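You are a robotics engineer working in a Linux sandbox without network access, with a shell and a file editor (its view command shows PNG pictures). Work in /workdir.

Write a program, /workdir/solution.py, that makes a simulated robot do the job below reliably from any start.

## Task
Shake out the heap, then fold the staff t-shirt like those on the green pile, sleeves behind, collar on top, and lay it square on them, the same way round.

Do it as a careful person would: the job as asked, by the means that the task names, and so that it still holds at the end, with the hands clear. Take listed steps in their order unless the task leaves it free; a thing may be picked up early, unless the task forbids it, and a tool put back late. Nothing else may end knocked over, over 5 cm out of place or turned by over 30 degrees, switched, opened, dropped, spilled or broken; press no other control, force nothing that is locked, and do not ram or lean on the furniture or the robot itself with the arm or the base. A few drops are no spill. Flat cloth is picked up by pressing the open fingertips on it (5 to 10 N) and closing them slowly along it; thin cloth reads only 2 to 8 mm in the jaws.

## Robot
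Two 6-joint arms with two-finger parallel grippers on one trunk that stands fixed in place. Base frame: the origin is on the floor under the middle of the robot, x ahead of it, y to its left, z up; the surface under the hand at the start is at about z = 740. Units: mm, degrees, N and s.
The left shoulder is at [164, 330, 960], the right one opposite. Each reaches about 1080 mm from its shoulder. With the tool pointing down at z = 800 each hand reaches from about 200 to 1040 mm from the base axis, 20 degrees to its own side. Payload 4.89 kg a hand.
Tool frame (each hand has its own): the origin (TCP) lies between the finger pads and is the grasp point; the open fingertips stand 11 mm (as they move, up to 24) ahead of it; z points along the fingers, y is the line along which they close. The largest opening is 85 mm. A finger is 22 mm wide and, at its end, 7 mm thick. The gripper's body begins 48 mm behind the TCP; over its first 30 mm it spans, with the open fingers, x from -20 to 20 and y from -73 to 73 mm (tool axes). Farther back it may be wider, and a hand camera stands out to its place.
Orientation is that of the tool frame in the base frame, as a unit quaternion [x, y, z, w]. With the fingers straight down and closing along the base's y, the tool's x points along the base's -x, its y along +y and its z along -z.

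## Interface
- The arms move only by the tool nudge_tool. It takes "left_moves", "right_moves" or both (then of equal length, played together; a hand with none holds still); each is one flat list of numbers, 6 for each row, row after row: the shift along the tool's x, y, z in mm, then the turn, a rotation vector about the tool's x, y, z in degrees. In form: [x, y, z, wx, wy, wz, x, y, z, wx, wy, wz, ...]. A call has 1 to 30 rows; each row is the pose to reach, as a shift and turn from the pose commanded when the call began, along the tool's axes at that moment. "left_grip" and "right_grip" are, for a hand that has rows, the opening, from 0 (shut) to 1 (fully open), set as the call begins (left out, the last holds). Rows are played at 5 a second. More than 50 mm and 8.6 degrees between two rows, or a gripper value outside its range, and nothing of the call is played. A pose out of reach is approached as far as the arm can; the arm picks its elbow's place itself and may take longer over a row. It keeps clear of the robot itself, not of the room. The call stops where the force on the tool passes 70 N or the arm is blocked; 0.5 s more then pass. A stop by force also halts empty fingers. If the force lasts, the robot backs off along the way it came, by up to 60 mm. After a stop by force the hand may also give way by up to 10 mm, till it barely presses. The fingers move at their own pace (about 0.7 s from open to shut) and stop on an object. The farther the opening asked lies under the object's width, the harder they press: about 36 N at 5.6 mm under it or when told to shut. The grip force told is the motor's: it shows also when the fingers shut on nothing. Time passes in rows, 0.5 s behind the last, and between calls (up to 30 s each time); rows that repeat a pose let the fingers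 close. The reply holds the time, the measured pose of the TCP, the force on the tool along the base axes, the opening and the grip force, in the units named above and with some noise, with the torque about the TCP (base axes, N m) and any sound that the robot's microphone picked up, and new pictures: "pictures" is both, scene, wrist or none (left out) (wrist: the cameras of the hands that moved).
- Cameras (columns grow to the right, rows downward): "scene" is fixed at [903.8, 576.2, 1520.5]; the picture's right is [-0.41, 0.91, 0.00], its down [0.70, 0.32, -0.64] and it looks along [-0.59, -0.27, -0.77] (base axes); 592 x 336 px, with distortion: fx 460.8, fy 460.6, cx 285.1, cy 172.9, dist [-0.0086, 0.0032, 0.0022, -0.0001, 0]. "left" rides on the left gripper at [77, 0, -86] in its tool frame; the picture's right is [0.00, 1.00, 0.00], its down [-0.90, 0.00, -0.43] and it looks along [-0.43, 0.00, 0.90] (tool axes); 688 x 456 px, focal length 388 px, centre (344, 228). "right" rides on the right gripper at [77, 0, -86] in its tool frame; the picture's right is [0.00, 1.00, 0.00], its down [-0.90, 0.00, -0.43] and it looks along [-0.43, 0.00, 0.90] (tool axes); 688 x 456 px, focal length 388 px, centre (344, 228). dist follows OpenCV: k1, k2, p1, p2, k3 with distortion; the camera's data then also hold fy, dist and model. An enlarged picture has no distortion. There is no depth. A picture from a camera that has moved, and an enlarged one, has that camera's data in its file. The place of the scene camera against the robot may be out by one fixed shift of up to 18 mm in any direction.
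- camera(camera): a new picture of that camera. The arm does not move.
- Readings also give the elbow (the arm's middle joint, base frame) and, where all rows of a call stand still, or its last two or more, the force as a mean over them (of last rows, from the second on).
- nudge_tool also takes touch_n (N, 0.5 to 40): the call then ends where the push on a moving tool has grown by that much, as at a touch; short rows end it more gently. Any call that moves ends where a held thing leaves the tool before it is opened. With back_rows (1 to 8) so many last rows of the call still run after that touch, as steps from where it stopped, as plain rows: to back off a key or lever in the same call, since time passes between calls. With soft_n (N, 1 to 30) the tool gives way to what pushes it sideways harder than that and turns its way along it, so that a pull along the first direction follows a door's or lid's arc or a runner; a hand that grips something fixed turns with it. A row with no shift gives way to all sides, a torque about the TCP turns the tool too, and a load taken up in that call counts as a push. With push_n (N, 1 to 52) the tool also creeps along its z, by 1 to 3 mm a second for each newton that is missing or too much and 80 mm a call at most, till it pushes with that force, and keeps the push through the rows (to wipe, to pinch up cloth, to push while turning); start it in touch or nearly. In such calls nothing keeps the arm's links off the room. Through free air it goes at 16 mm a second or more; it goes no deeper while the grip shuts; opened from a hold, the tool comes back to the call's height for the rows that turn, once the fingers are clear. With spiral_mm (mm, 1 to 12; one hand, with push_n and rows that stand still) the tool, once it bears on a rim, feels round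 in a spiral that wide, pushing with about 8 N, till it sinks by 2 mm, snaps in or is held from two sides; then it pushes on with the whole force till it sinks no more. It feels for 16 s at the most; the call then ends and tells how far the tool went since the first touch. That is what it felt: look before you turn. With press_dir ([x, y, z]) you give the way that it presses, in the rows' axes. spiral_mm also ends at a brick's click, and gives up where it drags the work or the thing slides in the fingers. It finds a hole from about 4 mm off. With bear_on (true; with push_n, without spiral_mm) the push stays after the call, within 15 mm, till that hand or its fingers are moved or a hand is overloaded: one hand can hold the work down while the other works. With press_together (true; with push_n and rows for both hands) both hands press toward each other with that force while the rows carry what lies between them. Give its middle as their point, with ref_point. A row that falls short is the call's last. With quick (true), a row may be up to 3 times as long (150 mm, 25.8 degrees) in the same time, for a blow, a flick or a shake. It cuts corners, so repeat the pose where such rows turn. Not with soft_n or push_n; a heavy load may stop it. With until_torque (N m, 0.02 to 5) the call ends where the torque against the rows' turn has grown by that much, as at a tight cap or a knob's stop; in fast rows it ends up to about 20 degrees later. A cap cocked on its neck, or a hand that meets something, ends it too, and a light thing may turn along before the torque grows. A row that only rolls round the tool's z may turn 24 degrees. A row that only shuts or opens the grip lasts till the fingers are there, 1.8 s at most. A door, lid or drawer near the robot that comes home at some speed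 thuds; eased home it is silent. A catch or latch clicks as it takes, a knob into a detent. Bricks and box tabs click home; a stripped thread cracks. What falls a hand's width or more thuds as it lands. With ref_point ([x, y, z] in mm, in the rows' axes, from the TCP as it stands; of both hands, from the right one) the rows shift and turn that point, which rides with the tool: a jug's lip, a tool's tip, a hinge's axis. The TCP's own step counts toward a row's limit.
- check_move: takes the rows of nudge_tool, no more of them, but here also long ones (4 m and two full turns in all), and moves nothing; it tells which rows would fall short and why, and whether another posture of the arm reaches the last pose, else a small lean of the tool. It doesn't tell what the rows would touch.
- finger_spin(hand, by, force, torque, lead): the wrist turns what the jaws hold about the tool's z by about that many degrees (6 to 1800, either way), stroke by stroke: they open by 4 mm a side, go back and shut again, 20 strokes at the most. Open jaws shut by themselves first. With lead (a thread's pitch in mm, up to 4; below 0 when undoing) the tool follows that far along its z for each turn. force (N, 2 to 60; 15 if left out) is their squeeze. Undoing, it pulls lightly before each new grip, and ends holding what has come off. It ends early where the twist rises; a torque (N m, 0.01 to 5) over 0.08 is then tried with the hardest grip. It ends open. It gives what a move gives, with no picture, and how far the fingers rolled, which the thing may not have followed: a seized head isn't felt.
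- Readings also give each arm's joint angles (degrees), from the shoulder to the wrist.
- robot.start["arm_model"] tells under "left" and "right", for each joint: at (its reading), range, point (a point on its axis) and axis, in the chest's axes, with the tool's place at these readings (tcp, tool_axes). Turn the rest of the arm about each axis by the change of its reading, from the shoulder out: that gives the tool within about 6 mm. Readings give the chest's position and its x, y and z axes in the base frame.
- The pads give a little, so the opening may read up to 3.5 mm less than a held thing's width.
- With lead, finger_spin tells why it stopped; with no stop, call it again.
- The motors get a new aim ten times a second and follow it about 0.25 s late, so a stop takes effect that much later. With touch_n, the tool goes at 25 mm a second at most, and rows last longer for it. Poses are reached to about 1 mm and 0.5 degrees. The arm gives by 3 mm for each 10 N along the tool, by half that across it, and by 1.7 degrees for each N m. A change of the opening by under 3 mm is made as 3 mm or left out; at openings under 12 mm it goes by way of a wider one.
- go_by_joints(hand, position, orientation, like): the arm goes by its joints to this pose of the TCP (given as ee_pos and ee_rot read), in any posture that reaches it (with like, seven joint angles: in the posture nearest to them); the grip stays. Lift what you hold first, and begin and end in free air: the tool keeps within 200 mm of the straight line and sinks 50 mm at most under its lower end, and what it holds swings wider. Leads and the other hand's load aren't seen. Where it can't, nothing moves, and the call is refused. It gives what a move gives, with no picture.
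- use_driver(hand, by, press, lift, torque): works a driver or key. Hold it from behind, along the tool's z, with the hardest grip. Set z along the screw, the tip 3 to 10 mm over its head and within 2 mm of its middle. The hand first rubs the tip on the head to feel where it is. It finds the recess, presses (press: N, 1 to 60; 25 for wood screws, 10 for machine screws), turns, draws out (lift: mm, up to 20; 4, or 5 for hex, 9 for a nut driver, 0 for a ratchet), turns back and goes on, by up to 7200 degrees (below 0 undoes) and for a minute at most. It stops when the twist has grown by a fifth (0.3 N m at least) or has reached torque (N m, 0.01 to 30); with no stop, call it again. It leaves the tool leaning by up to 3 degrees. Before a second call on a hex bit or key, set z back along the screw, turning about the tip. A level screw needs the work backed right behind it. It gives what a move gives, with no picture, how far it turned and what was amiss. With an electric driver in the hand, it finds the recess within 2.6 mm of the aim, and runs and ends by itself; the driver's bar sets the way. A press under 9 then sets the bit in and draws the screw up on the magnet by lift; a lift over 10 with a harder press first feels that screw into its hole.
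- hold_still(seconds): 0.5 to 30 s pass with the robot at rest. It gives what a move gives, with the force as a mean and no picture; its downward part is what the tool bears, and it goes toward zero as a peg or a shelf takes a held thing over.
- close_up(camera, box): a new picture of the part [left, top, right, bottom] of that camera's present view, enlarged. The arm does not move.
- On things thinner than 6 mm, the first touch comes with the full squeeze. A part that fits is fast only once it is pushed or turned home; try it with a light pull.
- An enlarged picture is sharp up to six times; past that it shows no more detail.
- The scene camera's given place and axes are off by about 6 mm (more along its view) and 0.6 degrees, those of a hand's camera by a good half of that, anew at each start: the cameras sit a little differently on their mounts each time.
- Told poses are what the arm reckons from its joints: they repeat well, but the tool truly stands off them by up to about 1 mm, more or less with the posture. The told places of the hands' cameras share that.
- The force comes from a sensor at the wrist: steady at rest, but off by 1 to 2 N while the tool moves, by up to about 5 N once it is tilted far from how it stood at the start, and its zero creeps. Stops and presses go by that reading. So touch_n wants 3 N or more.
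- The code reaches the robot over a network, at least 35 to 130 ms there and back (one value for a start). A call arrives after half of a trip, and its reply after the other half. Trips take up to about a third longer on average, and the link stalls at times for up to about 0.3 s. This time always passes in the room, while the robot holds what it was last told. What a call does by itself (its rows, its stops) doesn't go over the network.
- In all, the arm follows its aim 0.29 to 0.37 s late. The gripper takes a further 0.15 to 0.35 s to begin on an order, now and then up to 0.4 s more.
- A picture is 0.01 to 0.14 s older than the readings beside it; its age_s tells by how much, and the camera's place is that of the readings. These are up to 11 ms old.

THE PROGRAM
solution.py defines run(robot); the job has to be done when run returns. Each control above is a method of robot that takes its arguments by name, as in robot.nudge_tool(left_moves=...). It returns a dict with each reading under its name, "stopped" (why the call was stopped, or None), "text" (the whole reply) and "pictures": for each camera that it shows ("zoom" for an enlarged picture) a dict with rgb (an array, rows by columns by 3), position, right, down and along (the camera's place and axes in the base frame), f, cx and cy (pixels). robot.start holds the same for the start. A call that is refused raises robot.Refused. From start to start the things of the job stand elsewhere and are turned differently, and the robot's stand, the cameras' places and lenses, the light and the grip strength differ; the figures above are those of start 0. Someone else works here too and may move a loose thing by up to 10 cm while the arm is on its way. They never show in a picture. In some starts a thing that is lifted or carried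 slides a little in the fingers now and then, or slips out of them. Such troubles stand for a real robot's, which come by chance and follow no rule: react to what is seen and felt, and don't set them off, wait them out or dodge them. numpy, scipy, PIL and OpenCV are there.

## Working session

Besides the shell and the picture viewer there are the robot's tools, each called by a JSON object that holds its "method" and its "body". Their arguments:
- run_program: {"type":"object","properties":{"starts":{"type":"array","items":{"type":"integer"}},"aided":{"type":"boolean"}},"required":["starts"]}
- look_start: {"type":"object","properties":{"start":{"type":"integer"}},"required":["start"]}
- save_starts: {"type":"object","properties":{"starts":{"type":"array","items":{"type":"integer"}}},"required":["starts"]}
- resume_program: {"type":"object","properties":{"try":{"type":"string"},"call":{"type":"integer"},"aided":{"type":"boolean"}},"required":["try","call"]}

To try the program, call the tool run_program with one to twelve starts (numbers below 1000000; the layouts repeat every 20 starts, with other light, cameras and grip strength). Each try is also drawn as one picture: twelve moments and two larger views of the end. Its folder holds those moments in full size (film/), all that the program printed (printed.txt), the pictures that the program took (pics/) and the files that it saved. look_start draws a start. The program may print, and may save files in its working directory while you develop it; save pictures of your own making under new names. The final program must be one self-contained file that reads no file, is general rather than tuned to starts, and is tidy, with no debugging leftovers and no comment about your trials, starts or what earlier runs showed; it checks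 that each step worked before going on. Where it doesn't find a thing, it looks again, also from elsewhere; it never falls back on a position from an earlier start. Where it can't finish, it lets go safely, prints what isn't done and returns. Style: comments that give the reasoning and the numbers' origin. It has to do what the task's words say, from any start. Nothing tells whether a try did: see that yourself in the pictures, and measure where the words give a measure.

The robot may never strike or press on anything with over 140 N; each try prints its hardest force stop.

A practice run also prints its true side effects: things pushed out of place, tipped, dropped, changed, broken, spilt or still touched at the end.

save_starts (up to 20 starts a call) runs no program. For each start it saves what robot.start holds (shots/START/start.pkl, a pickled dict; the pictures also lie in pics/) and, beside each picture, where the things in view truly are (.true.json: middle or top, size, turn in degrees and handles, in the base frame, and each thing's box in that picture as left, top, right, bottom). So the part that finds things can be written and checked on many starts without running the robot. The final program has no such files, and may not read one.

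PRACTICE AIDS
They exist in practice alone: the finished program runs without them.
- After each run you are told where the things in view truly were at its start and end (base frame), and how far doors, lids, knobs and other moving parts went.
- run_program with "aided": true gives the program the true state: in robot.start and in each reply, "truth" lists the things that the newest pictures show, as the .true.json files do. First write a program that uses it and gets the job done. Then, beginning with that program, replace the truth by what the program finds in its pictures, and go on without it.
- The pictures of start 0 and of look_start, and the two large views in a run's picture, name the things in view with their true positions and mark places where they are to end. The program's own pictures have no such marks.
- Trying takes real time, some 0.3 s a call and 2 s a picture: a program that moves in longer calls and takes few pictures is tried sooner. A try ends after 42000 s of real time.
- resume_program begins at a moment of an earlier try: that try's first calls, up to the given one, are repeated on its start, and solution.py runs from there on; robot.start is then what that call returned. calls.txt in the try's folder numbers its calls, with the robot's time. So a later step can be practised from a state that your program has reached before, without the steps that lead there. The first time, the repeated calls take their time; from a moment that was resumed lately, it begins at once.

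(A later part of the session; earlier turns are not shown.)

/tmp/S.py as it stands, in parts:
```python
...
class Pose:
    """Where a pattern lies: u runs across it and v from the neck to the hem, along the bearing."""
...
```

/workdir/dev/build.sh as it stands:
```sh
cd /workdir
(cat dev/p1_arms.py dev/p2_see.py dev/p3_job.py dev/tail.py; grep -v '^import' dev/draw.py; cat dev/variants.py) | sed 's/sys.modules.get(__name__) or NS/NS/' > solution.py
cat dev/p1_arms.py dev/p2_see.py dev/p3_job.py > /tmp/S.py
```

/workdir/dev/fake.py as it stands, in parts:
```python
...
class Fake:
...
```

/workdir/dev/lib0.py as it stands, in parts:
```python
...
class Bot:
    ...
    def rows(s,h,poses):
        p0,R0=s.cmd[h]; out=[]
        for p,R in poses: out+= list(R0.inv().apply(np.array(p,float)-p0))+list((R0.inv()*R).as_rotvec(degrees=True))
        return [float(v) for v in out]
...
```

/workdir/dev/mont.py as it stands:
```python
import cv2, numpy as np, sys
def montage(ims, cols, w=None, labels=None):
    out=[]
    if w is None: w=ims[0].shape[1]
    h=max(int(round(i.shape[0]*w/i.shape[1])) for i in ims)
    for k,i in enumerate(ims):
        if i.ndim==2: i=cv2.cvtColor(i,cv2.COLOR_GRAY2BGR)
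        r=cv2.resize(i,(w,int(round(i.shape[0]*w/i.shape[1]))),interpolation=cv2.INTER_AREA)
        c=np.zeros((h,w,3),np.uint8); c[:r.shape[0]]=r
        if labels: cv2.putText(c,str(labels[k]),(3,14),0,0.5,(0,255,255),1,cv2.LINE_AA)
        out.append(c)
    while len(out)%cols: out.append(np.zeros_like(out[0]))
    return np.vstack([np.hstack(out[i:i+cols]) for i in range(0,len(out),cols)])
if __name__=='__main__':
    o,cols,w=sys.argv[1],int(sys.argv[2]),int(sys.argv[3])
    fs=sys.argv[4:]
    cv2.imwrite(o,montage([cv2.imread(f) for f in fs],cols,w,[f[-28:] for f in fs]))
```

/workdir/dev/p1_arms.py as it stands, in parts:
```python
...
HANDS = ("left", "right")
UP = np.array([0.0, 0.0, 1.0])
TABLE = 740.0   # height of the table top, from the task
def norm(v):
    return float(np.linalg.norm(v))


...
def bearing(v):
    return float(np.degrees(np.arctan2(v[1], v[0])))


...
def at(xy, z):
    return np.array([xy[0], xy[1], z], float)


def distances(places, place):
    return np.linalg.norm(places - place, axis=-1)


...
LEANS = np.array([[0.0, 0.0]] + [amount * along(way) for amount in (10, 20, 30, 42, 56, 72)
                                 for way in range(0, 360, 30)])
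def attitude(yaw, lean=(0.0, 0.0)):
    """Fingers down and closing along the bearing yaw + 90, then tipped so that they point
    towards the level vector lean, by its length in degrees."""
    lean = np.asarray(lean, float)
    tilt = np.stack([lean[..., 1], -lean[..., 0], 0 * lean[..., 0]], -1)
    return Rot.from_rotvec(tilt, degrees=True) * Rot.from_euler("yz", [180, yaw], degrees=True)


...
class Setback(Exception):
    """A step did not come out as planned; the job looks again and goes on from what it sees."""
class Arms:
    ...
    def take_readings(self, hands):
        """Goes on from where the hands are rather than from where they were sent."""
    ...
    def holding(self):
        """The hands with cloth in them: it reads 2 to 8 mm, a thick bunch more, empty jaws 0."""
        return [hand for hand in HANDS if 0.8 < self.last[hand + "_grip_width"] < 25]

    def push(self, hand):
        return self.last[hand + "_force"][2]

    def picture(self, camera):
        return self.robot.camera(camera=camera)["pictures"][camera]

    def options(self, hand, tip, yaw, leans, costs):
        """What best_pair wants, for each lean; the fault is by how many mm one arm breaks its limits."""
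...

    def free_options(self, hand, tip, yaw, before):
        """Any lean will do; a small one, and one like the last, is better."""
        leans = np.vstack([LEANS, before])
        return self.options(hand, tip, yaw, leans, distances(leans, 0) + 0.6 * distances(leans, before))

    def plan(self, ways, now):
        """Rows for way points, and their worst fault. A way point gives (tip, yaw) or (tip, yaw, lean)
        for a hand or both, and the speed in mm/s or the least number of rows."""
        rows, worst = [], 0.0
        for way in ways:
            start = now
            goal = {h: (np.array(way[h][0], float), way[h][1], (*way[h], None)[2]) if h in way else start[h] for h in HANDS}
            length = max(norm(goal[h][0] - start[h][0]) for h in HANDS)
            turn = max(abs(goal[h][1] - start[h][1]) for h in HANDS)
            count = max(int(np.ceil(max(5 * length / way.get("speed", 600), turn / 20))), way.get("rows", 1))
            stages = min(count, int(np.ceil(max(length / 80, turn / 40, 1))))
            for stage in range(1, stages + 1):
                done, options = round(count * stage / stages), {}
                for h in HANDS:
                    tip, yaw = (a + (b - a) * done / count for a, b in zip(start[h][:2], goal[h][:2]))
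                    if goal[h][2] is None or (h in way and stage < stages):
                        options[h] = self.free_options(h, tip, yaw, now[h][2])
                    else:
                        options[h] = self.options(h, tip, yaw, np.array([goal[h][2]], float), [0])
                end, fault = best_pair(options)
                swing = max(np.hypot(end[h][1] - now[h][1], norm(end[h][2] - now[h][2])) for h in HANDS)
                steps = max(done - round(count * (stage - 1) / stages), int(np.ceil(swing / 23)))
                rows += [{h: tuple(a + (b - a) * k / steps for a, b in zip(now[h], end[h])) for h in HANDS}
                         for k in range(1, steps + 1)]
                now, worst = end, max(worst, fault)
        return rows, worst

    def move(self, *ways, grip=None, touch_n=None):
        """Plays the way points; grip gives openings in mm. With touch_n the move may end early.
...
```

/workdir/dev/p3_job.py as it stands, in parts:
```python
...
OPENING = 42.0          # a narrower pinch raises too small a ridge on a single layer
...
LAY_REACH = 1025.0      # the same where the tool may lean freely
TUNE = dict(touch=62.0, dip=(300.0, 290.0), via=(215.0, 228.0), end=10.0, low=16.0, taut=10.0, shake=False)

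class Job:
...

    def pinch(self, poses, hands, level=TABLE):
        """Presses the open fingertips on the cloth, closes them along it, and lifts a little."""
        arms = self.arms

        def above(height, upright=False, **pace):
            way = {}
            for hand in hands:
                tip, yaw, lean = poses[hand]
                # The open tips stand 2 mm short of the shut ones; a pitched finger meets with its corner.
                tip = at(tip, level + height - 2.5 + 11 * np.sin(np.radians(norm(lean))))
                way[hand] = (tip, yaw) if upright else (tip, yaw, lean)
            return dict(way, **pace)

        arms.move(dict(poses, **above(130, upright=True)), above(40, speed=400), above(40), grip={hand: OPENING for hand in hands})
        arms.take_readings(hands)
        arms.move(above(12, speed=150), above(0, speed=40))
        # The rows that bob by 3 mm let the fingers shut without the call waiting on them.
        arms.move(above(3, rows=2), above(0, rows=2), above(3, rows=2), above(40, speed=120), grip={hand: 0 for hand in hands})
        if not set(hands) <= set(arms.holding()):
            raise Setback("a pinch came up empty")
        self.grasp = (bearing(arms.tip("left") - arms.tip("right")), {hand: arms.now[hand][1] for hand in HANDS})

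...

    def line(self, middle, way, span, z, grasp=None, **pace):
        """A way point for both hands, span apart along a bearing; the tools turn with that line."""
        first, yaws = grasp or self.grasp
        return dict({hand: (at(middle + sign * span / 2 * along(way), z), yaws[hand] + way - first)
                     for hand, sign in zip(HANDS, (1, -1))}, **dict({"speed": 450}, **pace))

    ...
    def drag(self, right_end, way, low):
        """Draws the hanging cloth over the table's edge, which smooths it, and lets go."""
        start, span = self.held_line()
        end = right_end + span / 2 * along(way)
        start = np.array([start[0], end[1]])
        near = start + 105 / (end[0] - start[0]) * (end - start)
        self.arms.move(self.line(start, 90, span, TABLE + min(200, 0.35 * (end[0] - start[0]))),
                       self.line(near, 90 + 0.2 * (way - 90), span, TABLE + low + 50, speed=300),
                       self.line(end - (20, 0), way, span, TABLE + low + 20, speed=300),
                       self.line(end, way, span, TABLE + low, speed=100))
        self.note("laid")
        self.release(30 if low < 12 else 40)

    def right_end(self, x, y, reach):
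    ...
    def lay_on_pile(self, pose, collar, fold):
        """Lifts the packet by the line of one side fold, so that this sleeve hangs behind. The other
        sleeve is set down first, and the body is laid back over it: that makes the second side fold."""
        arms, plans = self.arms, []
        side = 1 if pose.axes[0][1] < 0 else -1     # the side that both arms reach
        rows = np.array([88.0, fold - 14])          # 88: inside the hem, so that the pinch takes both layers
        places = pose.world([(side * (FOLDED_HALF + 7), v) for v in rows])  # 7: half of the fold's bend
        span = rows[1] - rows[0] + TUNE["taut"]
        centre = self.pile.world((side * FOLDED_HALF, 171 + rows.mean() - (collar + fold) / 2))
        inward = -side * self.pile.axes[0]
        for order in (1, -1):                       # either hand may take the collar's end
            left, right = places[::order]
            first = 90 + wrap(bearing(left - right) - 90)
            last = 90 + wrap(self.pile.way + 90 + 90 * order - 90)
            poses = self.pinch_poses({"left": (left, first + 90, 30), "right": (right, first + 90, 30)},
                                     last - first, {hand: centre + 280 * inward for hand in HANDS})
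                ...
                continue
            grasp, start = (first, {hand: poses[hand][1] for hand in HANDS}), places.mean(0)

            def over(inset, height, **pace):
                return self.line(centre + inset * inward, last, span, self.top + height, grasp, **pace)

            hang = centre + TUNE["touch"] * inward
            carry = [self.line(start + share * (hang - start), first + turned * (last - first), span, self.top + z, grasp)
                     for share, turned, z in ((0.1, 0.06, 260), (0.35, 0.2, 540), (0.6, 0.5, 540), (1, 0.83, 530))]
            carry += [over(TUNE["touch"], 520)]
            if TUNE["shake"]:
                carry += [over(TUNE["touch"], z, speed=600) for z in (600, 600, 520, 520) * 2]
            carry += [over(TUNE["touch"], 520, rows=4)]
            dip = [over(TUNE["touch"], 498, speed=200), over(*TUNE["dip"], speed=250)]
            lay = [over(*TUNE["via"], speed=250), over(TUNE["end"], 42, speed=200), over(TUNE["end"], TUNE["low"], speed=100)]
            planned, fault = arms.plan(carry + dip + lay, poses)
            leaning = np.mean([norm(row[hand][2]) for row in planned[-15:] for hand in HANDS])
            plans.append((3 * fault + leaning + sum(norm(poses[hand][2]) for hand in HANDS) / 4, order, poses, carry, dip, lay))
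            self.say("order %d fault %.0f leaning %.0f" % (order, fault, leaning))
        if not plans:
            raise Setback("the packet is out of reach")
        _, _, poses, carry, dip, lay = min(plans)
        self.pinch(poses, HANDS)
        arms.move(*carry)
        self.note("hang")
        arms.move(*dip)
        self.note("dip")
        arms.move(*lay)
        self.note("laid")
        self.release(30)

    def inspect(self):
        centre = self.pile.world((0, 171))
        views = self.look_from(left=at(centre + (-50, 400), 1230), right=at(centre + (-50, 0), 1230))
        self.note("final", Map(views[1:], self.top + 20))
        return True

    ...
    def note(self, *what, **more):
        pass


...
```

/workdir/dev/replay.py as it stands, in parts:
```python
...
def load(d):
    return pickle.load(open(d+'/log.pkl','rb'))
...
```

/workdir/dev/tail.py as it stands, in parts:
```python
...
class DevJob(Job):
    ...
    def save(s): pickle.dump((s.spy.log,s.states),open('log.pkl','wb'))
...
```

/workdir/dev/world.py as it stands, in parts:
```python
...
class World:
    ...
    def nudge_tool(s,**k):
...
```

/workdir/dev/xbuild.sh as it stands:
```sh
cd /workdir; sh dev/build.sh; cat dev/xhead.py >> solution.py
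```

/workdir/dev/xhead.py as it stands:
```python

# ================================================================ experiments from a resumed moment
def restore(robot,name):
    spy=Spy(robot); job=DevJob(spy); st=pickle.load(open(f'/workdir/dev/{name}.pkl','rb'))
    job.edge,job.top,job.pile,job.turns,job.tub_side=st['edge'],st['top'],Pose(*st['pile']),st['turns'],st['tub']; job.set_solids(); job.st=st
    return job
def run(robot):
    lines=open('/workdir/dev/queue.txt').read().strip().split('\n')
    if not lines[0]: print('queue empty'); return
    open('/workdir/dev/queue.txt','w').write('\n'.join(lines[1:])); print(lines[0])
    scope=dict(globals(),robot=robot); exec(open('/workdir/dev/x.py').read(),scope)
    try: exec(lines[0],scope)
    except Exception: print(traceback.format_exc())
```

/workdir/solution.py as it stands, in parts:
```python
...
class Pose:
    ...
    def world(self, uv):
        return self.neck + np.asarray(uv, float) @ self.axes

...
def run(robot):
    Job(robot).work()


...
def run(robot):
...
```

View /tmp/m.png

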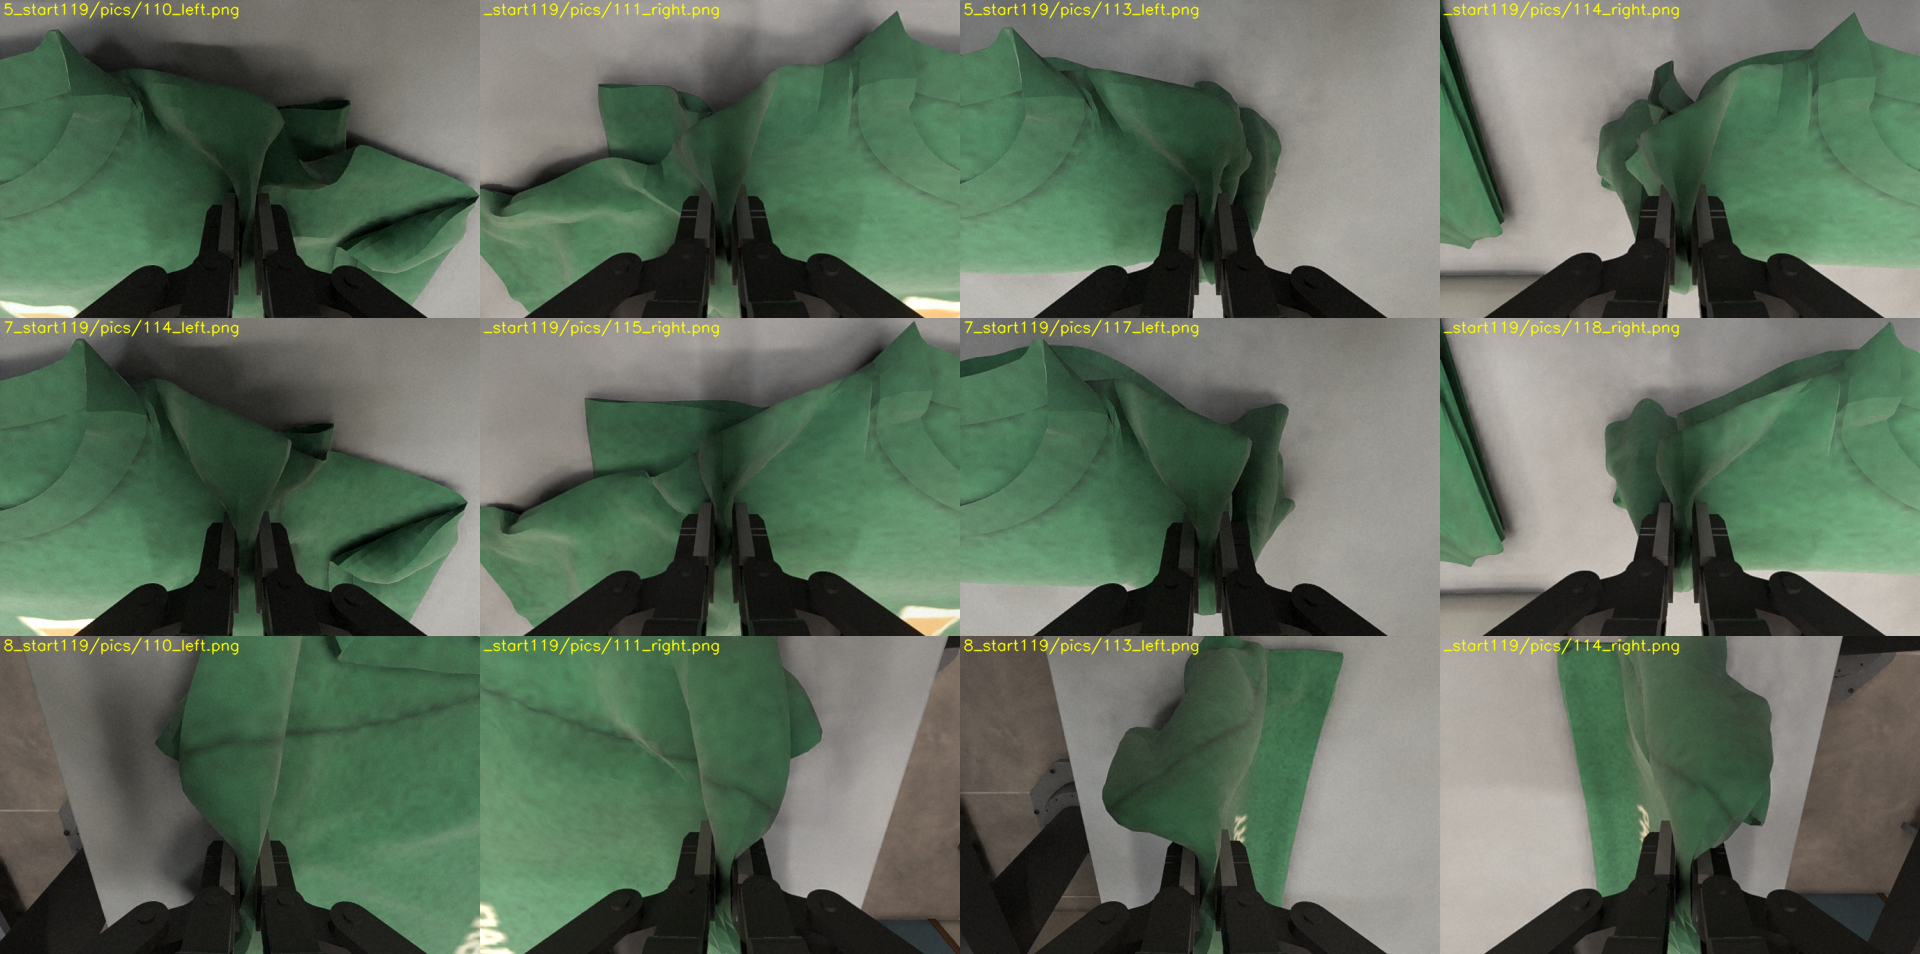

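```bash
cd /workdir; python - <<'E'
import re
p='dev/p1_arms.py'; s=open(p).read()
s=s.replace('''    def free_options(self, hand, tip, yaw, before):
        """Any lean will do; a small one, and one like the last, is better."""
        leans = np.vstack([LEANS, before])
        return self.options(hand, tip, yaw, leans, distances(leans, 0) + 0.6 * distances(leans, before))
''','''    def free_options(self, hand, tip, yaw, before, liked=(0.0, 0.0)):
        """Any lean will do; one near the liked lean, and near the last, is better."""
        leans = np.vstack([LEANS, before, liked])
        return self.options(hand, tip, yaw, leans, distances(leans, liked) + 0.6 * distances(leans, before))
''')
s=s.replace('''options[h] = self.free_options(h, tip, yaw, now[h][2])''','''options[h] = self.free_options(h, tip, yaw, now[h][2], way.get("lean", (0.0, 0.0)))''')
s=s.replace('''for a hand or both, and the speed in mm/s or the least number of rows."""''','''for a hand or both, the speed in mm/s or the least number of rows, and perhaps a liked lean."""''')
s=s.replace('''    def picture(self, camera):''','''    def press_shut(self, hands):
        """Shuts the fingers slowly under a steady push. They reach up to 13 mm farther as they shut,
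        which the push control takes up; a hand held at its height would be jacked up by them."""
        call = {hand + "_moves": [0.0] * 6 * 6 for hand in hands}
        self.last = self.robot.nudge_tool(push_n=8, **call, **{hand + "_grip": 0 for hand in hands})
        self.take_readings(hands)

    def picture(self, camera):''')
open(p,'w').write(s)

p='dev/p3_job.py'; s=open(p).read()
a=s.index('    def pinch(self, poses'); b=s.index('    def line(self')
s=s[:a]+'''    def pinch(self, poses, hands, opening=OPENING, level=TABLE):
        """Presses the open fingertips on the cloth, closes them along it, and lifts a little."""
        arms = self.arms
        short = 57 - np.sqrt(57 ** 2 - (opening / 2 - 6.2) ** 2)    # the fingers swing on 57 mm links

        def above(height, upright=False, **pace):
            way = {}
            for hand in hands:
                tip, yaw, lean = poses[hand]
                # A pitched finger meets the cloth with its corner, 11 mm from its middle.
                tip = at(tip, level + height + 11 * np.sin(np.radians(norm(lean)))) + short * attitude(yaw, lean).apply(UP)
                way[hand] = (tip, yaw) if upright else (tip, yaw, lean)
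            return dict(way, **pace)

        arms.move(dict(poses, **above(130, upright=True)), above(40, speed=400), above(12, speed=150), grip={hand: opening for hand in hands})
        arms.press_shut(hands)
        arms.move({hand: (arms.tip(hand) + 40 * UP, *arms.now[hand][1:]) for hand in hands} | {"speed": 120}, grip={hand: 0 for hand in hands})
        arms.take_readings(hands)
        if not set(hands) <= set(arms.holding()):
            raise Setback("a pinch came up empty")
        self.grasp = (bearing(arms.tip("left") - arms.tip("right")), {hand: arms.now[hand][1] for hand in HANDS})

    def release(self, opening=40):
        """Opens the hands and draws the fingers out along their own length, then up."""
        hands = self.arms.holding()
        now = {hand: self.arms.now[hand] for hand in hands}
        out = [{hand: (tip - back * attitude(yaw, lean).apply(UP) + rise * UP, yaw, lean)[:n] for hand, (tip, yaw, lean) in now.items()}
               for back, rise, n in ((3, 0, 3), (40, 0, 3), (50, 70, 2))]
        self.arms.move(dict(out[0], rows=2), dict(out[1], speed=70), dict(out[2], speed=250),
                       grip={hand: opening for hand in hands})

'''+s[b:]
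s=s.replace('''TUNE = dict(touch=62.0, dip=(300.0, 290.0), via=(215.0, 228.0), end=10.0, low=16.0, taut=10.0, shake=False)''',
'''TUNE = dict(touch=55.0, top=477.0, dip=(335.0, 279.0), via=(215.0, 207.0), end=31.0, low=22.0, taut=10.0, taut2=3.0, shake=False, lean=42.0, rows=(80.0, 25.0), wide=85, free=26)''')
s=s.replace('''np.array([88.0, fold - 14])''','''np.array([TUNE["rows"][0], fold - TUNE["rows"][1]])''')
s=s.replace('''rows[1] - rows[0] + TUNE["taut"]''','''rows[1] - rows[0] + TUNE["taut2"]''')
s=s.replace('''self.top + height, grasp, **pace)''','''self.top + height, grasp, lean=TUNE["lean"] * inward, **pace)''')
s=s.replace('''((0.1, 0.06, 260), (0.35, 0.2, 540), (0.6, 0.5, 540), (1, 0.83, 530))''','''((0.1, 0.06, 260), (0.35, 0.2, 520), (0.6, 0.5, 520), (1, 0.83, 510))''')
s=s.replace('over(TUNE["touch"], 520','over(TUNE["touch"], TUNE["top"] + 22')
s=s.replace('over(TUNE["touch"], 498','over(TUNE["touch"], TUNE["top"]')
s=s.replace('''over(TUNE["end"], 42, speed=200)''','''over(TUNE["end"], TUNE["low"] + 24, speed=200)''')
s=s.replace('''        _, _, poses, carry, dip, lay = min(plans)
        self.pinch(poses, HANDS)''','''        _, _, poses, carry, dip, lay = min(plans)
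        self.pinch(poses, HANDS, TUNE["wide"])''')
s=s.replace('''        self.note("laid")
        self.release(30)
''','''        self.note("laid")
        self.release(TUNE["free"])
''')
s=s.replace("np.mean([norm(row[hand][2]) for row in planned[-15:]","np.mean([norm(row[hand][2] - TUNE['lean'] * inward) for row in planned[-15:]")
open(p,'w').write(s)
E
cat > dev/x.py <<'E'
def lay(name='st119',**tune):
    TUNE.update(tune); job=restore(robot,name); job.steps=['fold_hem_under']; neck,way,collar,fold=job.st['packet']
    try: job.lay_on_pile(Pose(neck,way),collar,fold); job.inspect()
    finally: job.save()
E
python -c "
import pickle; print(pickle.load(open('/workdir/dev/st119.pkl','rb')))"; cat dev/world.py; cat dev/fake.py | head -80
```

```text
{'edge': 319.9504950495049, 'top': 779.0, 'pile': (array([ 697.78577299, -171.52042434]), -179.794691333629), 'turns': {'left': array([ 0.34020708,  0.33825844, -0.04433317]), 'right': array([ 0.52294393,  0.20868072, -0.02905387])}, 'tub': np.float64(16.0), 'packet': (array([347.32162962, 337.97257632]), -0.044660680026966104, np.float64(-5.385566399887007), np.float64(365.1708866705281))}
"""geometric stand-in: renders a pattern folded along the held line; checks reach, joint 6, gap"""
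import pickle, numpy as np, sys, os, json, glob, cv2, importlib.util, time
from scipy.spatial.transform import Rotation as Rot
sys.path[:0]=['/workdir/dev','/tmp']
import S
from core import gap, extension, heading, wrap, HANDS
X0={0:370,1:420,2:370,3:370,4:320,5:370,6:470,7:270,8:370,9:320,10:370,11:320,12:370,13:470,14:370,15:270,16:370,17:370,18:420,19:320}
TUB={0:17,1:66,2:63,4:17,5:-61,6:44,7:11,9:-6,12:-50,14:-91,15:24,18:9}
GREEN=(62,128,86)
def texture(poly,cupv,front):
    im=np.zeros((800,800,4),np.uint8); cv2.fillPoly(im,[np.round(poly+[400,50]).astype(np.int32)],GREEN+(255,))
    if front:
        c=int(cupv+50); cv2.rectangle(im,(373,c-33),(427,c+24),(240,235,220,255),-1); cv2.rectangle(im,(384,c-15),(416,c+15),(230,170,100,255),-1)
        for u in range(330,470,12): cv2.rectangle(im,(u,c+37),(u+7,c+63),(240,235,220,255),-1)
    return im
TEX={f:texture(S.SHIRT.corners,228,f) for f in (0,1)}; PTEX=texture(S.PILE.corners,229,1)
class World:
    class Refused(Exception): pass
    def __init__(s,start,seed=0):
        s.rng=np.random.default_rng(seed*100+start)
        s.start=pickle.load(open(f'/workdir/shots/{start}/start.pkl','rb')); s.r=dict(s.start); s.r['stopped']=None; s.r['text']=''
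        T=[t for f in glob.glob(f'/workdir/shots/{start}/pics/*.true.json') for t in json.load(open(f))['things']]
        t=max([t for t in T if 'folded' in t['name']],key=lambda t:t['centre'][2]); way=t['yaw']-90
        s.pile=S.Pose(np.array(t['centre'][:2])-170*S.along(way),way); s.x0=X0[start]; s.tub=t['centre'][1]+143+TUB.get(start,30)
        c=np.array([t for t in T if 'staff' in t['name']][0]['centre'][:2])
        s.blob=(np.array([c+(100+25*(k%2))*S.along(45*k) for k in range(8)]),None); s.layers=[]; s.held={}; s.final=None
        s.err={h:(Rot.from_rotvec(s.rng.normal(0,.2,3),degrees=True),s.rng.normal(0,2,3)) for h in HANDS}; s.warn=[]; s.maxlean=0
    def tip(s,h): return np.array(s.r[h+'_ee_pos'])+Rot.from_quat(s.r[h+'_ee_rot']).apply([0,0,24])
    def material(s,p):
        if s.blob is not None:
            if s.blob[1] is not None and np.linalg.norm(p-s.blob[1][0])<70: return s.blob[1][1],s.rng.choice([-1,1])
            return [np.array(q,float) for q in ((0,300),(100,500),(-345,165),(70,15),(225,648))][s.rng.integers(5)],1
        for A,b,cut in s.layers[::-1]:
            uv=np.linalg.solve(A,p-b)
            if cv2.pointPolygonTest(S.SHIRT.corners.astype(np.float32),tuple(map(float,uv)),True)>-8 and (uv-cut[0])@cut[1]>=-18: return uv,-np.sign(np.linalg.det(A))*-1
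        return None
    def far(s,uv):
        C=[np.array(q,float) for q in ((345,165),(-345,165),(225,648),(-225,648))]; return max(C,key=lambda c:np.linalg.norm(c-uv))
    def nudge_tool(s,**k):
        r=dict(s.r); n=0; P={h:[(np.array(r[h+'_ee_pos']),Rot.from_quat(r[h+'_ee_rot']))]*30 for h in HANDS}; r['stopped']=None
        opening=[h for h in s.held if k.get(h+'_grip',0)>0]
        if len(opening)==2:
            L,R=s.tip('left'),s.tip('right'); (a,f),(b,_)=s.held['left'],s.held['right']
            if L[2]>785 and R[1]<s.pile.neck[1]+200 and L[1]<s.pile.neck[1]+200: s.final=(L,R,a,b)
            d=S.unit((L-R)[:2]); e=S.unit(a-b); nw=np.array([-d[1],d[0]]); nm=np.array([-e[1],e[0]])*f
            mid=(L+R)[:2]/2-12*nw; mm=(a+b)/2; s.layers=[]; s.blob=None
            for sg in (-1,1):
                A=np.outer(d,e)+np.outer(nw,nm*sg); s.layers.append((A,mid-A@mm,(mm,nm*sg)))
            if s.final: s.layers=s.layers[1:]
        for h in opening: s.held.pop(h)
        for h in HANDS:
            if h+'_moves' not in k: continue
            M=np.reshape(k[h+'_moves'],(-1,6)); n=len(M); assert 1<=n<=30
            if k.get('touch_n'):
                want=np.linalg.norm(s.held['left'][0]-s.held['right'][0])+8; now=np.linalg.norm(np.subtract(s.r['left_ee_pos'],s.r['right_ee_pos']))
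                step=2*np.linalg.norm(M[0,:3]); n=int(np.clip((want-now)/step,1,n)); M=M[:n]; r['stopped']='touch'
            if k.get(h+'_grip',1)==0 and h not in s.held:
                m=s.material(s.tip(h)[:2])
                if m is not None: s.held[h]=m
                if s.tip(h)[2]>748: s.warn.append(f'HIGH {s.tip(h)}')
            p0=np.array(r[h+'_ee_pos']); R0=Rot.from_quat(r[h+'_ee_rot']); pp,RR=p0,R0; f=3 if k.get('quick') else 1
            for i,m in enumerate(M):
                p=p0+R0.apply(m[:3]); R=R0*Rot.from_rotvec(m[3:],degrees=True); w=[]
                if np.linalg.norm(p-pp)>50*f or np.degrees((RR.inv()*R).magnitude())>8.6*f: w.append('ROW TOO LONG')
                if extension(h,p,R)>806: w.append(f'REACH {extension(h,p,R):.0f}')
                y=R.apply([0,1,0]); q6=wrap(np.degrees(np.arctan2(y[1],y[0]))-90-heading(h,p-242*R.apply([0,0,1])))
                if abs(q6)>172: w.append(f'Q6 {q6:.0f}')
                if w: s.warn.append(f'{w} {h} {np.round(p)} t{r["t"]:.0f}')
                pp,RR=p,R; P[h][i]=(p,R)
            r[h+'_ee_pos']=list(pp); r[h+'_ee_rot']=list(RR.as_quat())
            if h+'_grip' in k: r[h+'_grip_width']=3. if h in s.held else 85*k[h+'_grip']
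        g=[gap(P['left'][i],P['right'][i]) for i in range(n)]
        if min(g)<22: s.warn.append(f'GAP {min(g):.0f} row {np.argmin(g)}/{n} t{r["t"]:.0f}')
        r['t']+=n/5+.6; s.r=r
        if list(s.held)==['left'] and s.tip('left')[2]<820 and s.tip('left')[1]>s.pile.neck[1]+850 and 'right_moves' in k and n>6 and 'right_grip' not in k:
            uv=s.held['left'][0]; c=s.far(uv); L=np.linalg.norm(c-uv)-30; e=s.tip('left')[:2]; d=-S.along(70); w=S.along(160)
            s.blob=(np.array([e,e+d*L*.6+w*80,e+d*(L+22),e+d*L*.6-w*80]),(e+d*L,c)); s.layers=[]
        return r
    def camera(s,camera):
        if camera=='scene': return dict(s.r,pictures={camera:s.start['pictures'][camera]})
        p=np.array(s.r[camera+'_ee_pos']); R=Rot.from_quat(s.r[camera+'_ee_rot']); ax=np.array([[0,1,0],[-.9,0,-.43],[-.43,0,.9]]); ax=ax/np.linalg.norm(ax,axis=1,keepdims=True)
        told=dict(position=p+R.apply([77,0,-86]),right=R.apply(ax[0]),down=R.apply(ax[1]),along=R.apply(ax[2]),f=388.,cx=344.,cy=228.)
        E,dp=s.err[camera]; C=p+R.apply(np.array([77,0,-86])+dp); M=np.array([[388,0,344],[0,388,228],[0,0,1]])@(R*E).apply(ax)
        im=np.full((456,688,3),60,np.uint8)
        def paste(tex,A,b,z):
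            H=M@np.column_stack([[*A[:,0],0],[*A[:,1],0],S.at(b,z)-C]); w=cv2.warpPerspective(tex,H,(688,456)); a=w[...,3:]/255.
            im[:]=(im*(1-a)+w[...,:3]).clip(0,255)
        def poly(P,z,col):
            lo=P.min(0)-4; t=np.zeros(tuple((np.ptp(P,axis=0)[::-1]/2+6).astype(int))+(4,),np.uint8); cv2.fillPoly(t,[np.round((P-lo)/2).astype(np.int32)],col+(255,)); paste(t,2*np.eye(2),lo,z)
        box=lambda a,b,c,d:np.array([(a,c),(b,c),(b,d),(a,d)],float)
        poly(box(s.x0,s.x0+700,-500,1200),740,(165,165,165)); poly(box(s.x0+430,s.x0+660,s.tub-300,s.tub),840,(235,228,215))
        if s.blob is not None: poly(s.blob[0],745,GREEN)
        A=s.pile.axes.T; paste(PTEX,A,s.pile.neck-A@[400,50],778)
        for A,b,cut in s.layers:
            t=TEX[int(np.linalg.det(A)>0)].copy(); U,V=np.meshgrid(np.arange(800)-400,np.arange(800)-50); t[(U-cut[0][0])*cut[1][0]+(V-cut[0][1])*cut[1][1]<0]=0
            t[A[0,0]*U+A[0,1]*V+b[0]<s.x0-6]=0
            paste(t,A,b-A@[400,50],798 if s.final else 745)
        return dict(s.r,pictures={camera:dict(told,rgb=im)})
if __name__=='__main__':
    seed=int(sys.argv[1])
    for st in map(int,sys.argv[2:]):
        d=f'/tmp/fk/start{st}'; os.makedirs(d,exist_ok=True); os.chdir(d); [os.remove(f) for f in glob.glob('v*.png')]
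        spec=importlib.util.spec_from_file_location('solution','/workdir/solution.py'); m=importlib.util.module_from_spec(spec); spec.loader.exec_module(m); m.LIMIT=400
        w=World(st,seed); t=time.time(); so=sys.stdout; sys.stdout=open('printed.txt','w'); m.run(w); sys.stdout.close(); sys.stdout=so
        out=open('printed.txt').read().split('\n')
        print('==',st,f't={w.r["t"]:.0f} cpu={time.time()-t:.0f}',[l.replace('done: ','') for l in out if l and not l.startswith(('look','{','turns'))])
        if w.final: print('   final',[(w.pile.own(p[:2]).round(),uv.round()) for p,uv in zip(w.final[:2],w.final[2:])])
        for x in w.warn[:8]: print('   ',x)
"""kinematic stand-in: checks row limits, reach, joint 6; no cloth"""
import pickle, numpy as np, sys, os
from scipy.spatial.transform import Rotation as Rot
sys.path.insert(0,'/workdir/dev')
from core import gap, extension, heading, wrap, HANDS
class Fake:
    class Refused(Exception): pass
    def __init__(s,start=0):
        s.start=pickle.load(open(f'/workdir/shots/{start}/start.pkl','rb')); s.r=dict(s.start); s.r['stopped']=None; s.r['text']=''
    def nudge_tool(s,**k):
        r=dict(s.r); n=0; P={h:[(np.array(r[h+'_ee_pos']),Rot.from_quat(r[h+'_ee_rot']))]*30 for h in HANDS}
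        for h in HANDS:
            if h+'_moves' not in k: continue
            M=np.reshape(k[h+'_moves'],(-1,6)); n=len(M); assert 1<=n<=30
            p0=np.array(r[h+'_ee_pos']); R0=Rot.from_quat(r[h+'_ee_rot']); pp,RR=p0,R0; f=3 if k.get('quick') else 1
            for i,m in enumerate(M):
                p=p0+R0.apply(m[:3]); R=R0*Rot.from_rotvec(m[3:],degrees=True)
                if np.linalg.norm(p-pp)>50*f or np.degrees((RR.inv()*R).magnitude())>8.6*f: print('ROW TOO LONG',h,i)
                if extension(h,p,R)>806: print('REACH',h,i,np.round(p),round(extension(h,p,R)))
                y=R.apply([0,1,0]); q6=wrap(np.degrees(np.arctan2(y[1],y[0]))-90-heading(h,p-242*R.apply([0,0,1])))
                if abs(q6)>168: print('Q6',h,i,round(q6))
                pp,RR=p,R; P[h][i]=(p,R)
            r[h+'_ee_pos']=list(pp); r[h+'_ee_rot']=list(RR.as_quat())
            if h+'_grip' in k: r[h+'_grip_width']=max(3.,85*k[h+'_grip'])
        g=[gap(P['left'][i],P['right'][i]) for i in range(n)]
        if min(g)<30: print('GAP',round(min(g)),'row',np.argmin(g),'t',round(r['t'],1))
        r['t']+=n/5+.6; s.r=r; return r
    def camera(s,camera): return dict(s.r,pictures={camera:s.start['pictures'][camera]})
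```

```bash
cd /workdir; python - <<'E'
p='dev/world.py'; s=open(p).read()
s=s.replace('''            if k.get(h+'_grip',1)==0 and h not in s.held:''','''            if k.get('push_n'):
                z=Rot.from_quat(r[h+'_ee_rot']).apply([0,0,1]); r[h+'_ee_pos']=list(r[h+'_ee_pos']+z*(s.tip(h)[2]-743)/-z[2]); s.r=dict(s.r,**{h+'_ee_pos':r[h+'_ee_pos']}); r['t']+=1.4
            if k.get(h+'_grip',1)==0 and h not in s.held and k.get('push_n'):''')
open(p,'w').write(s)
E
sh dev/xbuild.sh; cat > dev/xcheck.py <<'E'
import sys,os,importlib.util,shutil
sys.path[:0]=['/workdir/dev','/tmp']
from fake import Fake
os.makedirs('/tmp/xc',exist_ok=True); os.chdir('/tmp/xc')
q=open('/workdir/dev/queue.txt').read()
for line in q.strip().split('\n'):
    spec=importlib.util.spec_from_file_location('solution','/workdir/solution.py'); m=importlib.util.module_from_spec(spec); spec.loader.exec_module(m)
    m.run(Fake(19)); print(open('log.txt').read())
open('/workdir/dev/queue.txt','w').write(q)
E
echo "lay()" > dev/queue.txt; python dev/xcheck.py; cat dev/queue.txt
```

```text
lay()
order 1 fault 2 leaning 0
order -1 fault 0 leaning 0
  order 1 fault 2 leaning 0
  order -1 fault 0 leaning 0
[1 pinch 12] t=3.0 real=0 l:[687, 191, 763] L0 F[0.0, 0.0, 0.0] w85.0 r:[427, 191, 763] L0 F[0.0, 0.0, 0.0] w85.0
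[2 pinch 6] t=4.8 real=0 l:[687, 191, 763] L0 F[0.0, 0.0, 0.0] w3.0 r:[427, 191, 763] L0 F[0.0, 0.0, 0.0] w3.0
[3 pinch 2] t=5.8 real=0 l:[687, 191, 803] L0 F[0.0, 0.0, 0.0] w3.0 r:[427, 191, 803] L0 F[0.0, 0.0, 0.0] w3.0
[4 lay_on_pile 20] t=10.4 real=0 l:[365, -72, 1296] L42 F[0.0, 0.0, 0.0] w3.0 r:[624, -80, 1301] L20 F[0.0, 0.0, 0.0] w3.0
[8 lay_on_pile 8] t=12.6 real=0 l:[366, -352, 1076] L42 F[0.0, 0.0, 0.0] w3.0 r:[629, -351, 1076] L42 F[0.0, 0.0, 0.0] w3.0
[12 lay_on_pile 12] t=15.6 real=0 l:[365, -48, 819] L42 F[0.0, 0.0, 0.0] w3.0 r:[628, -47, 819] L42 F[0.0, 0.0, 0.0] w3.0
[15 release 7] t=17.6 real=0 l:[364, -30, 932] L0 F[0.0, 0.0, 0.0] w26.000000000000004 r:[628, -29, 932] L0 F[0.0, 0.0, 0.0] w26.000000000000004
[16 look_from 9] t=20.0 real=0 l:[480, 228, 1254] L8 F[0.0, 0.0, 0.0] w85.0 r:[480, -172, 1254] L8 F[0.0, 0.0, 0.0] w85.0

lay()
```

{"method": "resume_program", "body": {"try": "014_start119", "call": 84, "aided": true}}

```text
start 119: the program ran to its end; ended at 149 s after 19 calls; force stops 0; side effects: none; picture: runs/020_start119/film.png
truly, at the start (base frame, mm): green staff t-shirt middle [557.0, 312.0, 784.0], its own corners (two of the hem, then the upper outer ends) [[463.0, 304.0, 744.0], [568.0, 331.0, 742.0], [476.0, 187.0, 752.0], [488.0, 372.0, 741.0]], the middle of its top edge [666.0, 281.0, 745.0], 12% lying open; folded green t-shirt middle [527.0, -170.0, 769.0], turned -89.0 degrees; folded green t-shirt middle [533.0, -178.0, 749.0], turned -92.0 degrees
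truly, at the end (base frame, mm): green staff t-shirt middle [508.0, -174.0, 790.0], its own corners (two of the hem, then the upper outer ends) [[632.0, -123.0, 781.0], [643.0, -236.0, 780.0], [552.0, -138.0, 780.0], [575.0, -176.0, 795.0]], the middle of its top edge [689.0, -174.0, 781.0], 30% lying open
lay()
order 1 fault 2 leaning 0
order -1 fault 0 leaning 0
```

```bash
cd /workdir; r=$(ls -d runs/* | tail -1); echo $r; cat $r/log.txt; ls $r $r/pics | grep png; python dev/mont.py /tmp/m.png 4 480 $r/pics/*.png
```

```text
runs/020_start119
  order 1 fault 2 leaning 0
  order -1 fault 0 leaning 0
[1 pinch 12] t=125.8 real=27 l:[686, 190, 763] L0 F[0.4, 0.5, 0.4] w85.2 r:[428, 189, 761] L0 F[0.7, 0.1, -0.5] w85.2
[2 pinch 6] t=132.5 real=280 l:[685, 190, 769] L0 F[-3.0, 1.1, 7.4] w7.2 r:[430, 190, 768] L0 F[3.3, 0.7, 8.5] w7.2
[3 pinch 2] t=133.6 real=322 l:[685, 190, 804] L0 F[-2.6, 0.3, -0.8] w7.2 r:[429, 189, 802] L0 F[4.4, 0.2, -0.7] w6.8
[4 lay_on_pile 20] t=138.3 real=471 l:[363, -72, 1294] L42 F[4.5, 2.2, 1.2] w6.8 r:[623, -80, 1300] L20 F[-6.3, 0.5, -1.6] w6.8
[8 lay_on_pile 8] t=140.9 real=552 l:[363, -351, 1075] L42 F[3.3, 2.9, 1.1] w6.8 r:[626, -350, 1075] L42 F[-6.0, 1.4, -2.0] w6.8
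[12 lay_on_pile 12] t=144.2 real=667 l:[363, -46, 820] L42 F[2.7, 1.9, 2.3] w6.8 r:[625, -46, 819] L42 F[-5.6, -0.1, -0.4] w6.8
[15 release 7] t=146.4 real=737 l:[364, -30, 931] L0 F[0.0, -0.5, -1.4] w25.6 r:[626, -30, 931] L0 F[1.5, -1.0, -0.6] w25.6
[16 look_from 9] t=148.9 real=745 l:[479, 228, 1254] L8 F[0.3, 0.5, 0.1] w85.2 r:[480, -173, 1254] L8 F[0.2, 0.0, -0.1] w84.8
   truth {'centre': [508.0, -174.0, 790.0], 'corners': [[670.0, -329.0, 787.0], [663.0, -29.0, 817.0], [353.0, -39.0, 816.0], [349.0, -318.0, 808.0]], 'top_z': 826.0, 'own_corners': [[632.0, -123.0, 781.0], [643.0, -236.0, 780.0], [552.0, -138.0, 780.0], [575.0, -176.0, 795.0]], 'lies_open': 0.3, 'neck': [689.0, -174.0, 781.0]}
film.png
v01_final.png
110_scene.png
111_left.png
112_right.png
114_scene.png
115_left.png
116_right.png
118_left.png
119_right.png
123_left.png
124_right.png
125_scene.png
```

View /tmp/m.png

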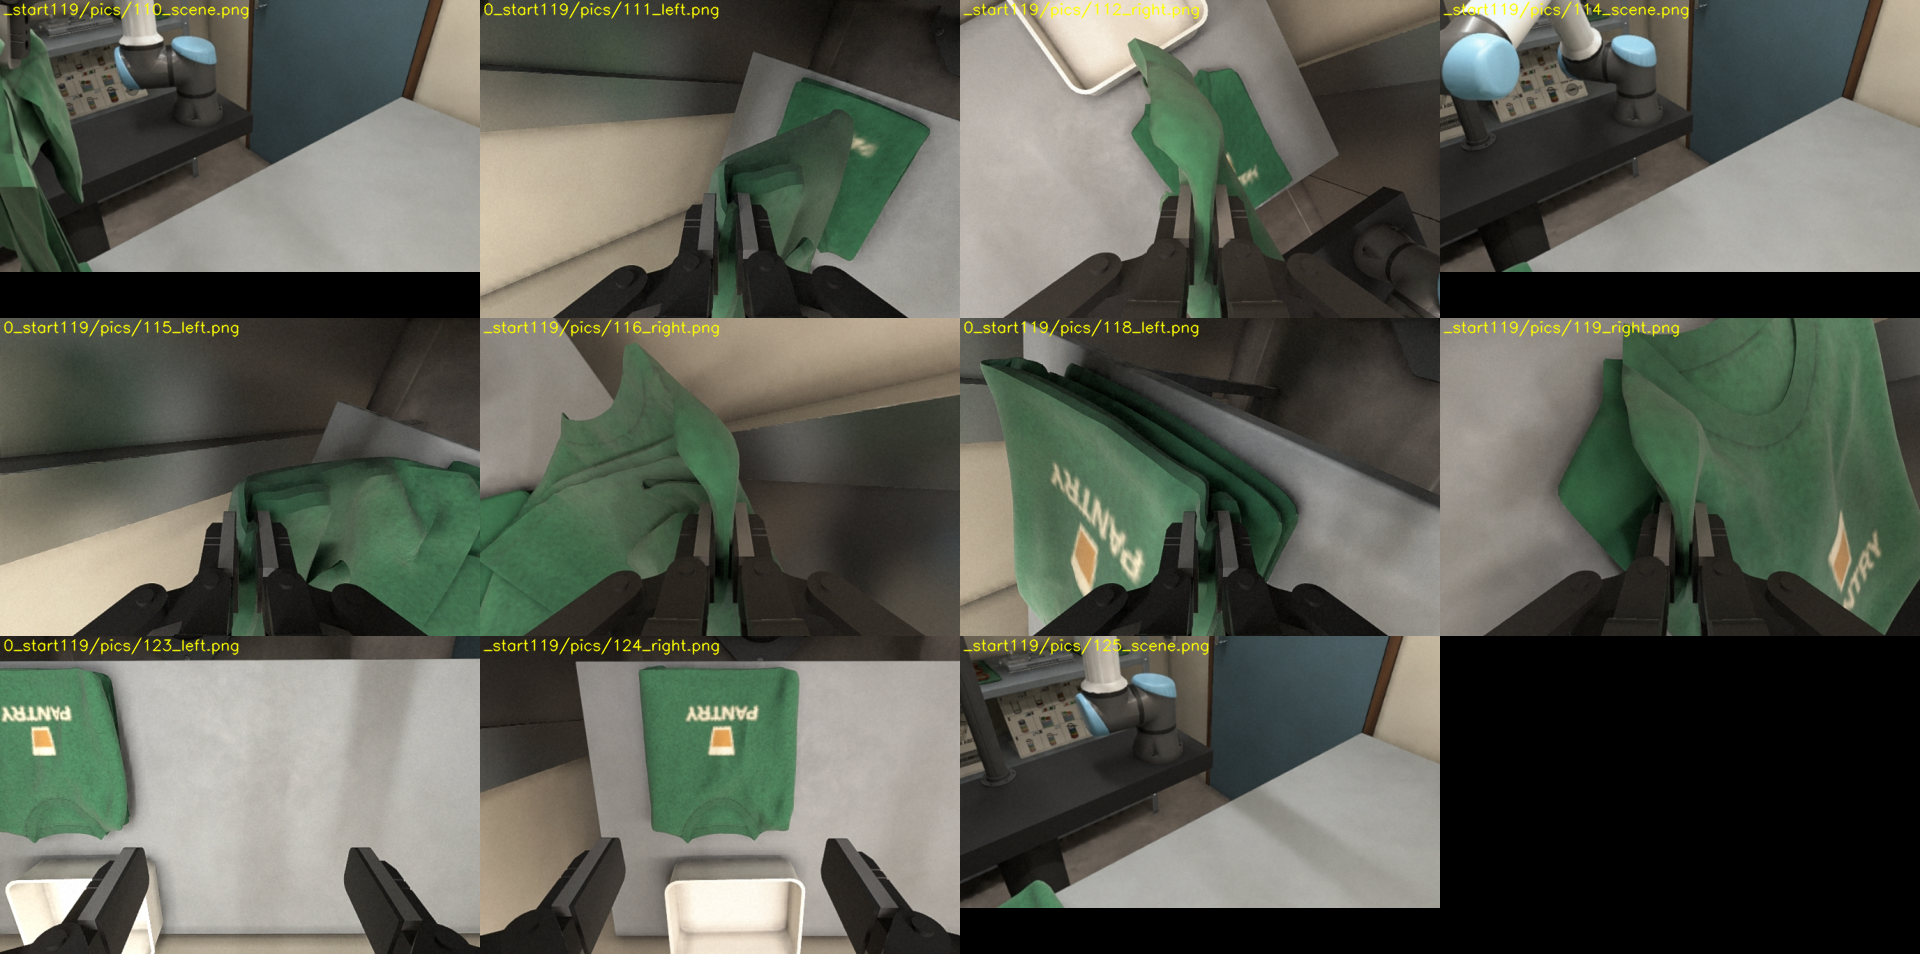

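```bash
cd /workdir; python - <<'E'
import cv2,numpy as np
a=cv2.imread('runs/020_start119/pics/124_right.png')[20:330,190:500]; b=cv2.imread('runs/020_start119/pics/123_left.png')[20:330,0:310]
c=cv2.imread('runs/020_start119/v01_final.png'); print(c.shape)
cv2.imwrite('/tmp/m.png',np.hstack([cv2.resize(x,None,fx=2.5,fy=2.5,interpolation=cv2.INTER_CUBIC) for x in (a,b)]))
E
cat dev/draw.py; cat dev/replay.py; ls runs/020_start119/film
```

```text
(390, 670, 3)
import numpy as np, cv2
def show(S,m,marks=(),lines=(),dots=(),box=(200,1200,-450,1150),zoom=1):
    im=np.clip(m.rgb*165*m.seen[...,None],0,255).astype(np.uint8)[:,:,::-1].copy()
    a=S.to_cell([box[0],box[2]]).astype(int); b=S.to_cell([box[1],box[3]]).astype(int)
    im=im[max(a[0],0):b[0],max(a[1],0):b[1]][::-1,::-1].copy()
    im=cv2.resize(im,None,fx=zoom,fy=zoom,interpolation=cv2.INTER_LINEAR)
    def pf(p):
        c=S.to_cell(np.asarray(p,float)[...,:2]); return np.stack([(b[1]-1-c[...,1]+.5)*zoom-.5,(b[0]-1-c[...,0]+.5)*zoom-.5],-1)
    px=lambda p:tuple(int(round(v)) for v in pf(p))
    for l,col in lines: cv2.polylines(im,[np.round(pf(l)*8).astype(np.int32)],True,col,1,cv2.LINE_AA,3)
    for x in range(-(-int(box[0])//100)*100,int(box[1]),100): cv2.putText(im,str(x),(2,px((x,0))[1]+4),0,.3,(0,255,255))
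    for y in range(-(-int(box[2])//100)*100,int(box[3]),100): cv2.putText(im,str(y),(px((0,y))[0]-10,im.shape[0]-3),0,.3,(0,255,255))
    for p in dots: cv2.circle(im,px(p),1,(0,255,255),-1)
    for p,t in marks: cv2.circle(im,px(p),2,(255,0,255),-1); cv2.putText(im,str(t),(px(p)[0]+4,px(p)[1]-2),0,.4,(255,0,255))
    return im
"""rebuild Job and Shirt of the k-th 'look' of a log.pkl (with the present code in /tmp/S.py)"""
import pickle, sys, numpy as np, cv2
sys.path[:0]=['/tmp','/workdir/dev']
import S
from draw import show
class R:
    start=pickle.load(open('/workdir/shots/0/start.pkl','rb'))
def pic(e): return dict(e[3],rgb=cv2.imdecode(e[4],1))
def load(d):
    return pickle.load(open(d+'/log.pkl','rb'))
def job_at(log,st):
    j=S.Job(R); j.edge=st['edge']; j.top=st['top']; j.pile=S.Pose(*st['pile']); j.turns=st['turns']; j.steps=list(st['steps']); j.arms.now=st['now']
    for h in S.HANDS:
        e=[e for e in log if e[1]==h][0]
        if hasattr(j,'whites'): j.whites[h]=S.View(pic(e)).white
    j.tub_side=st['tub']; j.set_solids()
    return j
def views_at(j,log,st,count):
    es=[e for e in log if e[2]<=st['n'] and e[0]==''][-count:]
    return [S.View(pic(e),j.turns[e[1]],*([j.whites[e[1]]] if hasattr(j,'whites') else [])) for e in es],es
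def look(d,k,count=4):
    log,states=load(d); st=[s for s in states if s['tag']=='look'][k]; j=job_at(log,st); views,es=views_at(j,log,st,count)
    return j,j.shirt_in(views),es
00_120s.png
01_132s.png
02_132s.png
03_138s.png
04_138s.png
05_141s.png
06_141s.png
07_149s.png
08_149s.png
09_149s.png
10_149s.png
11_149s.png
```

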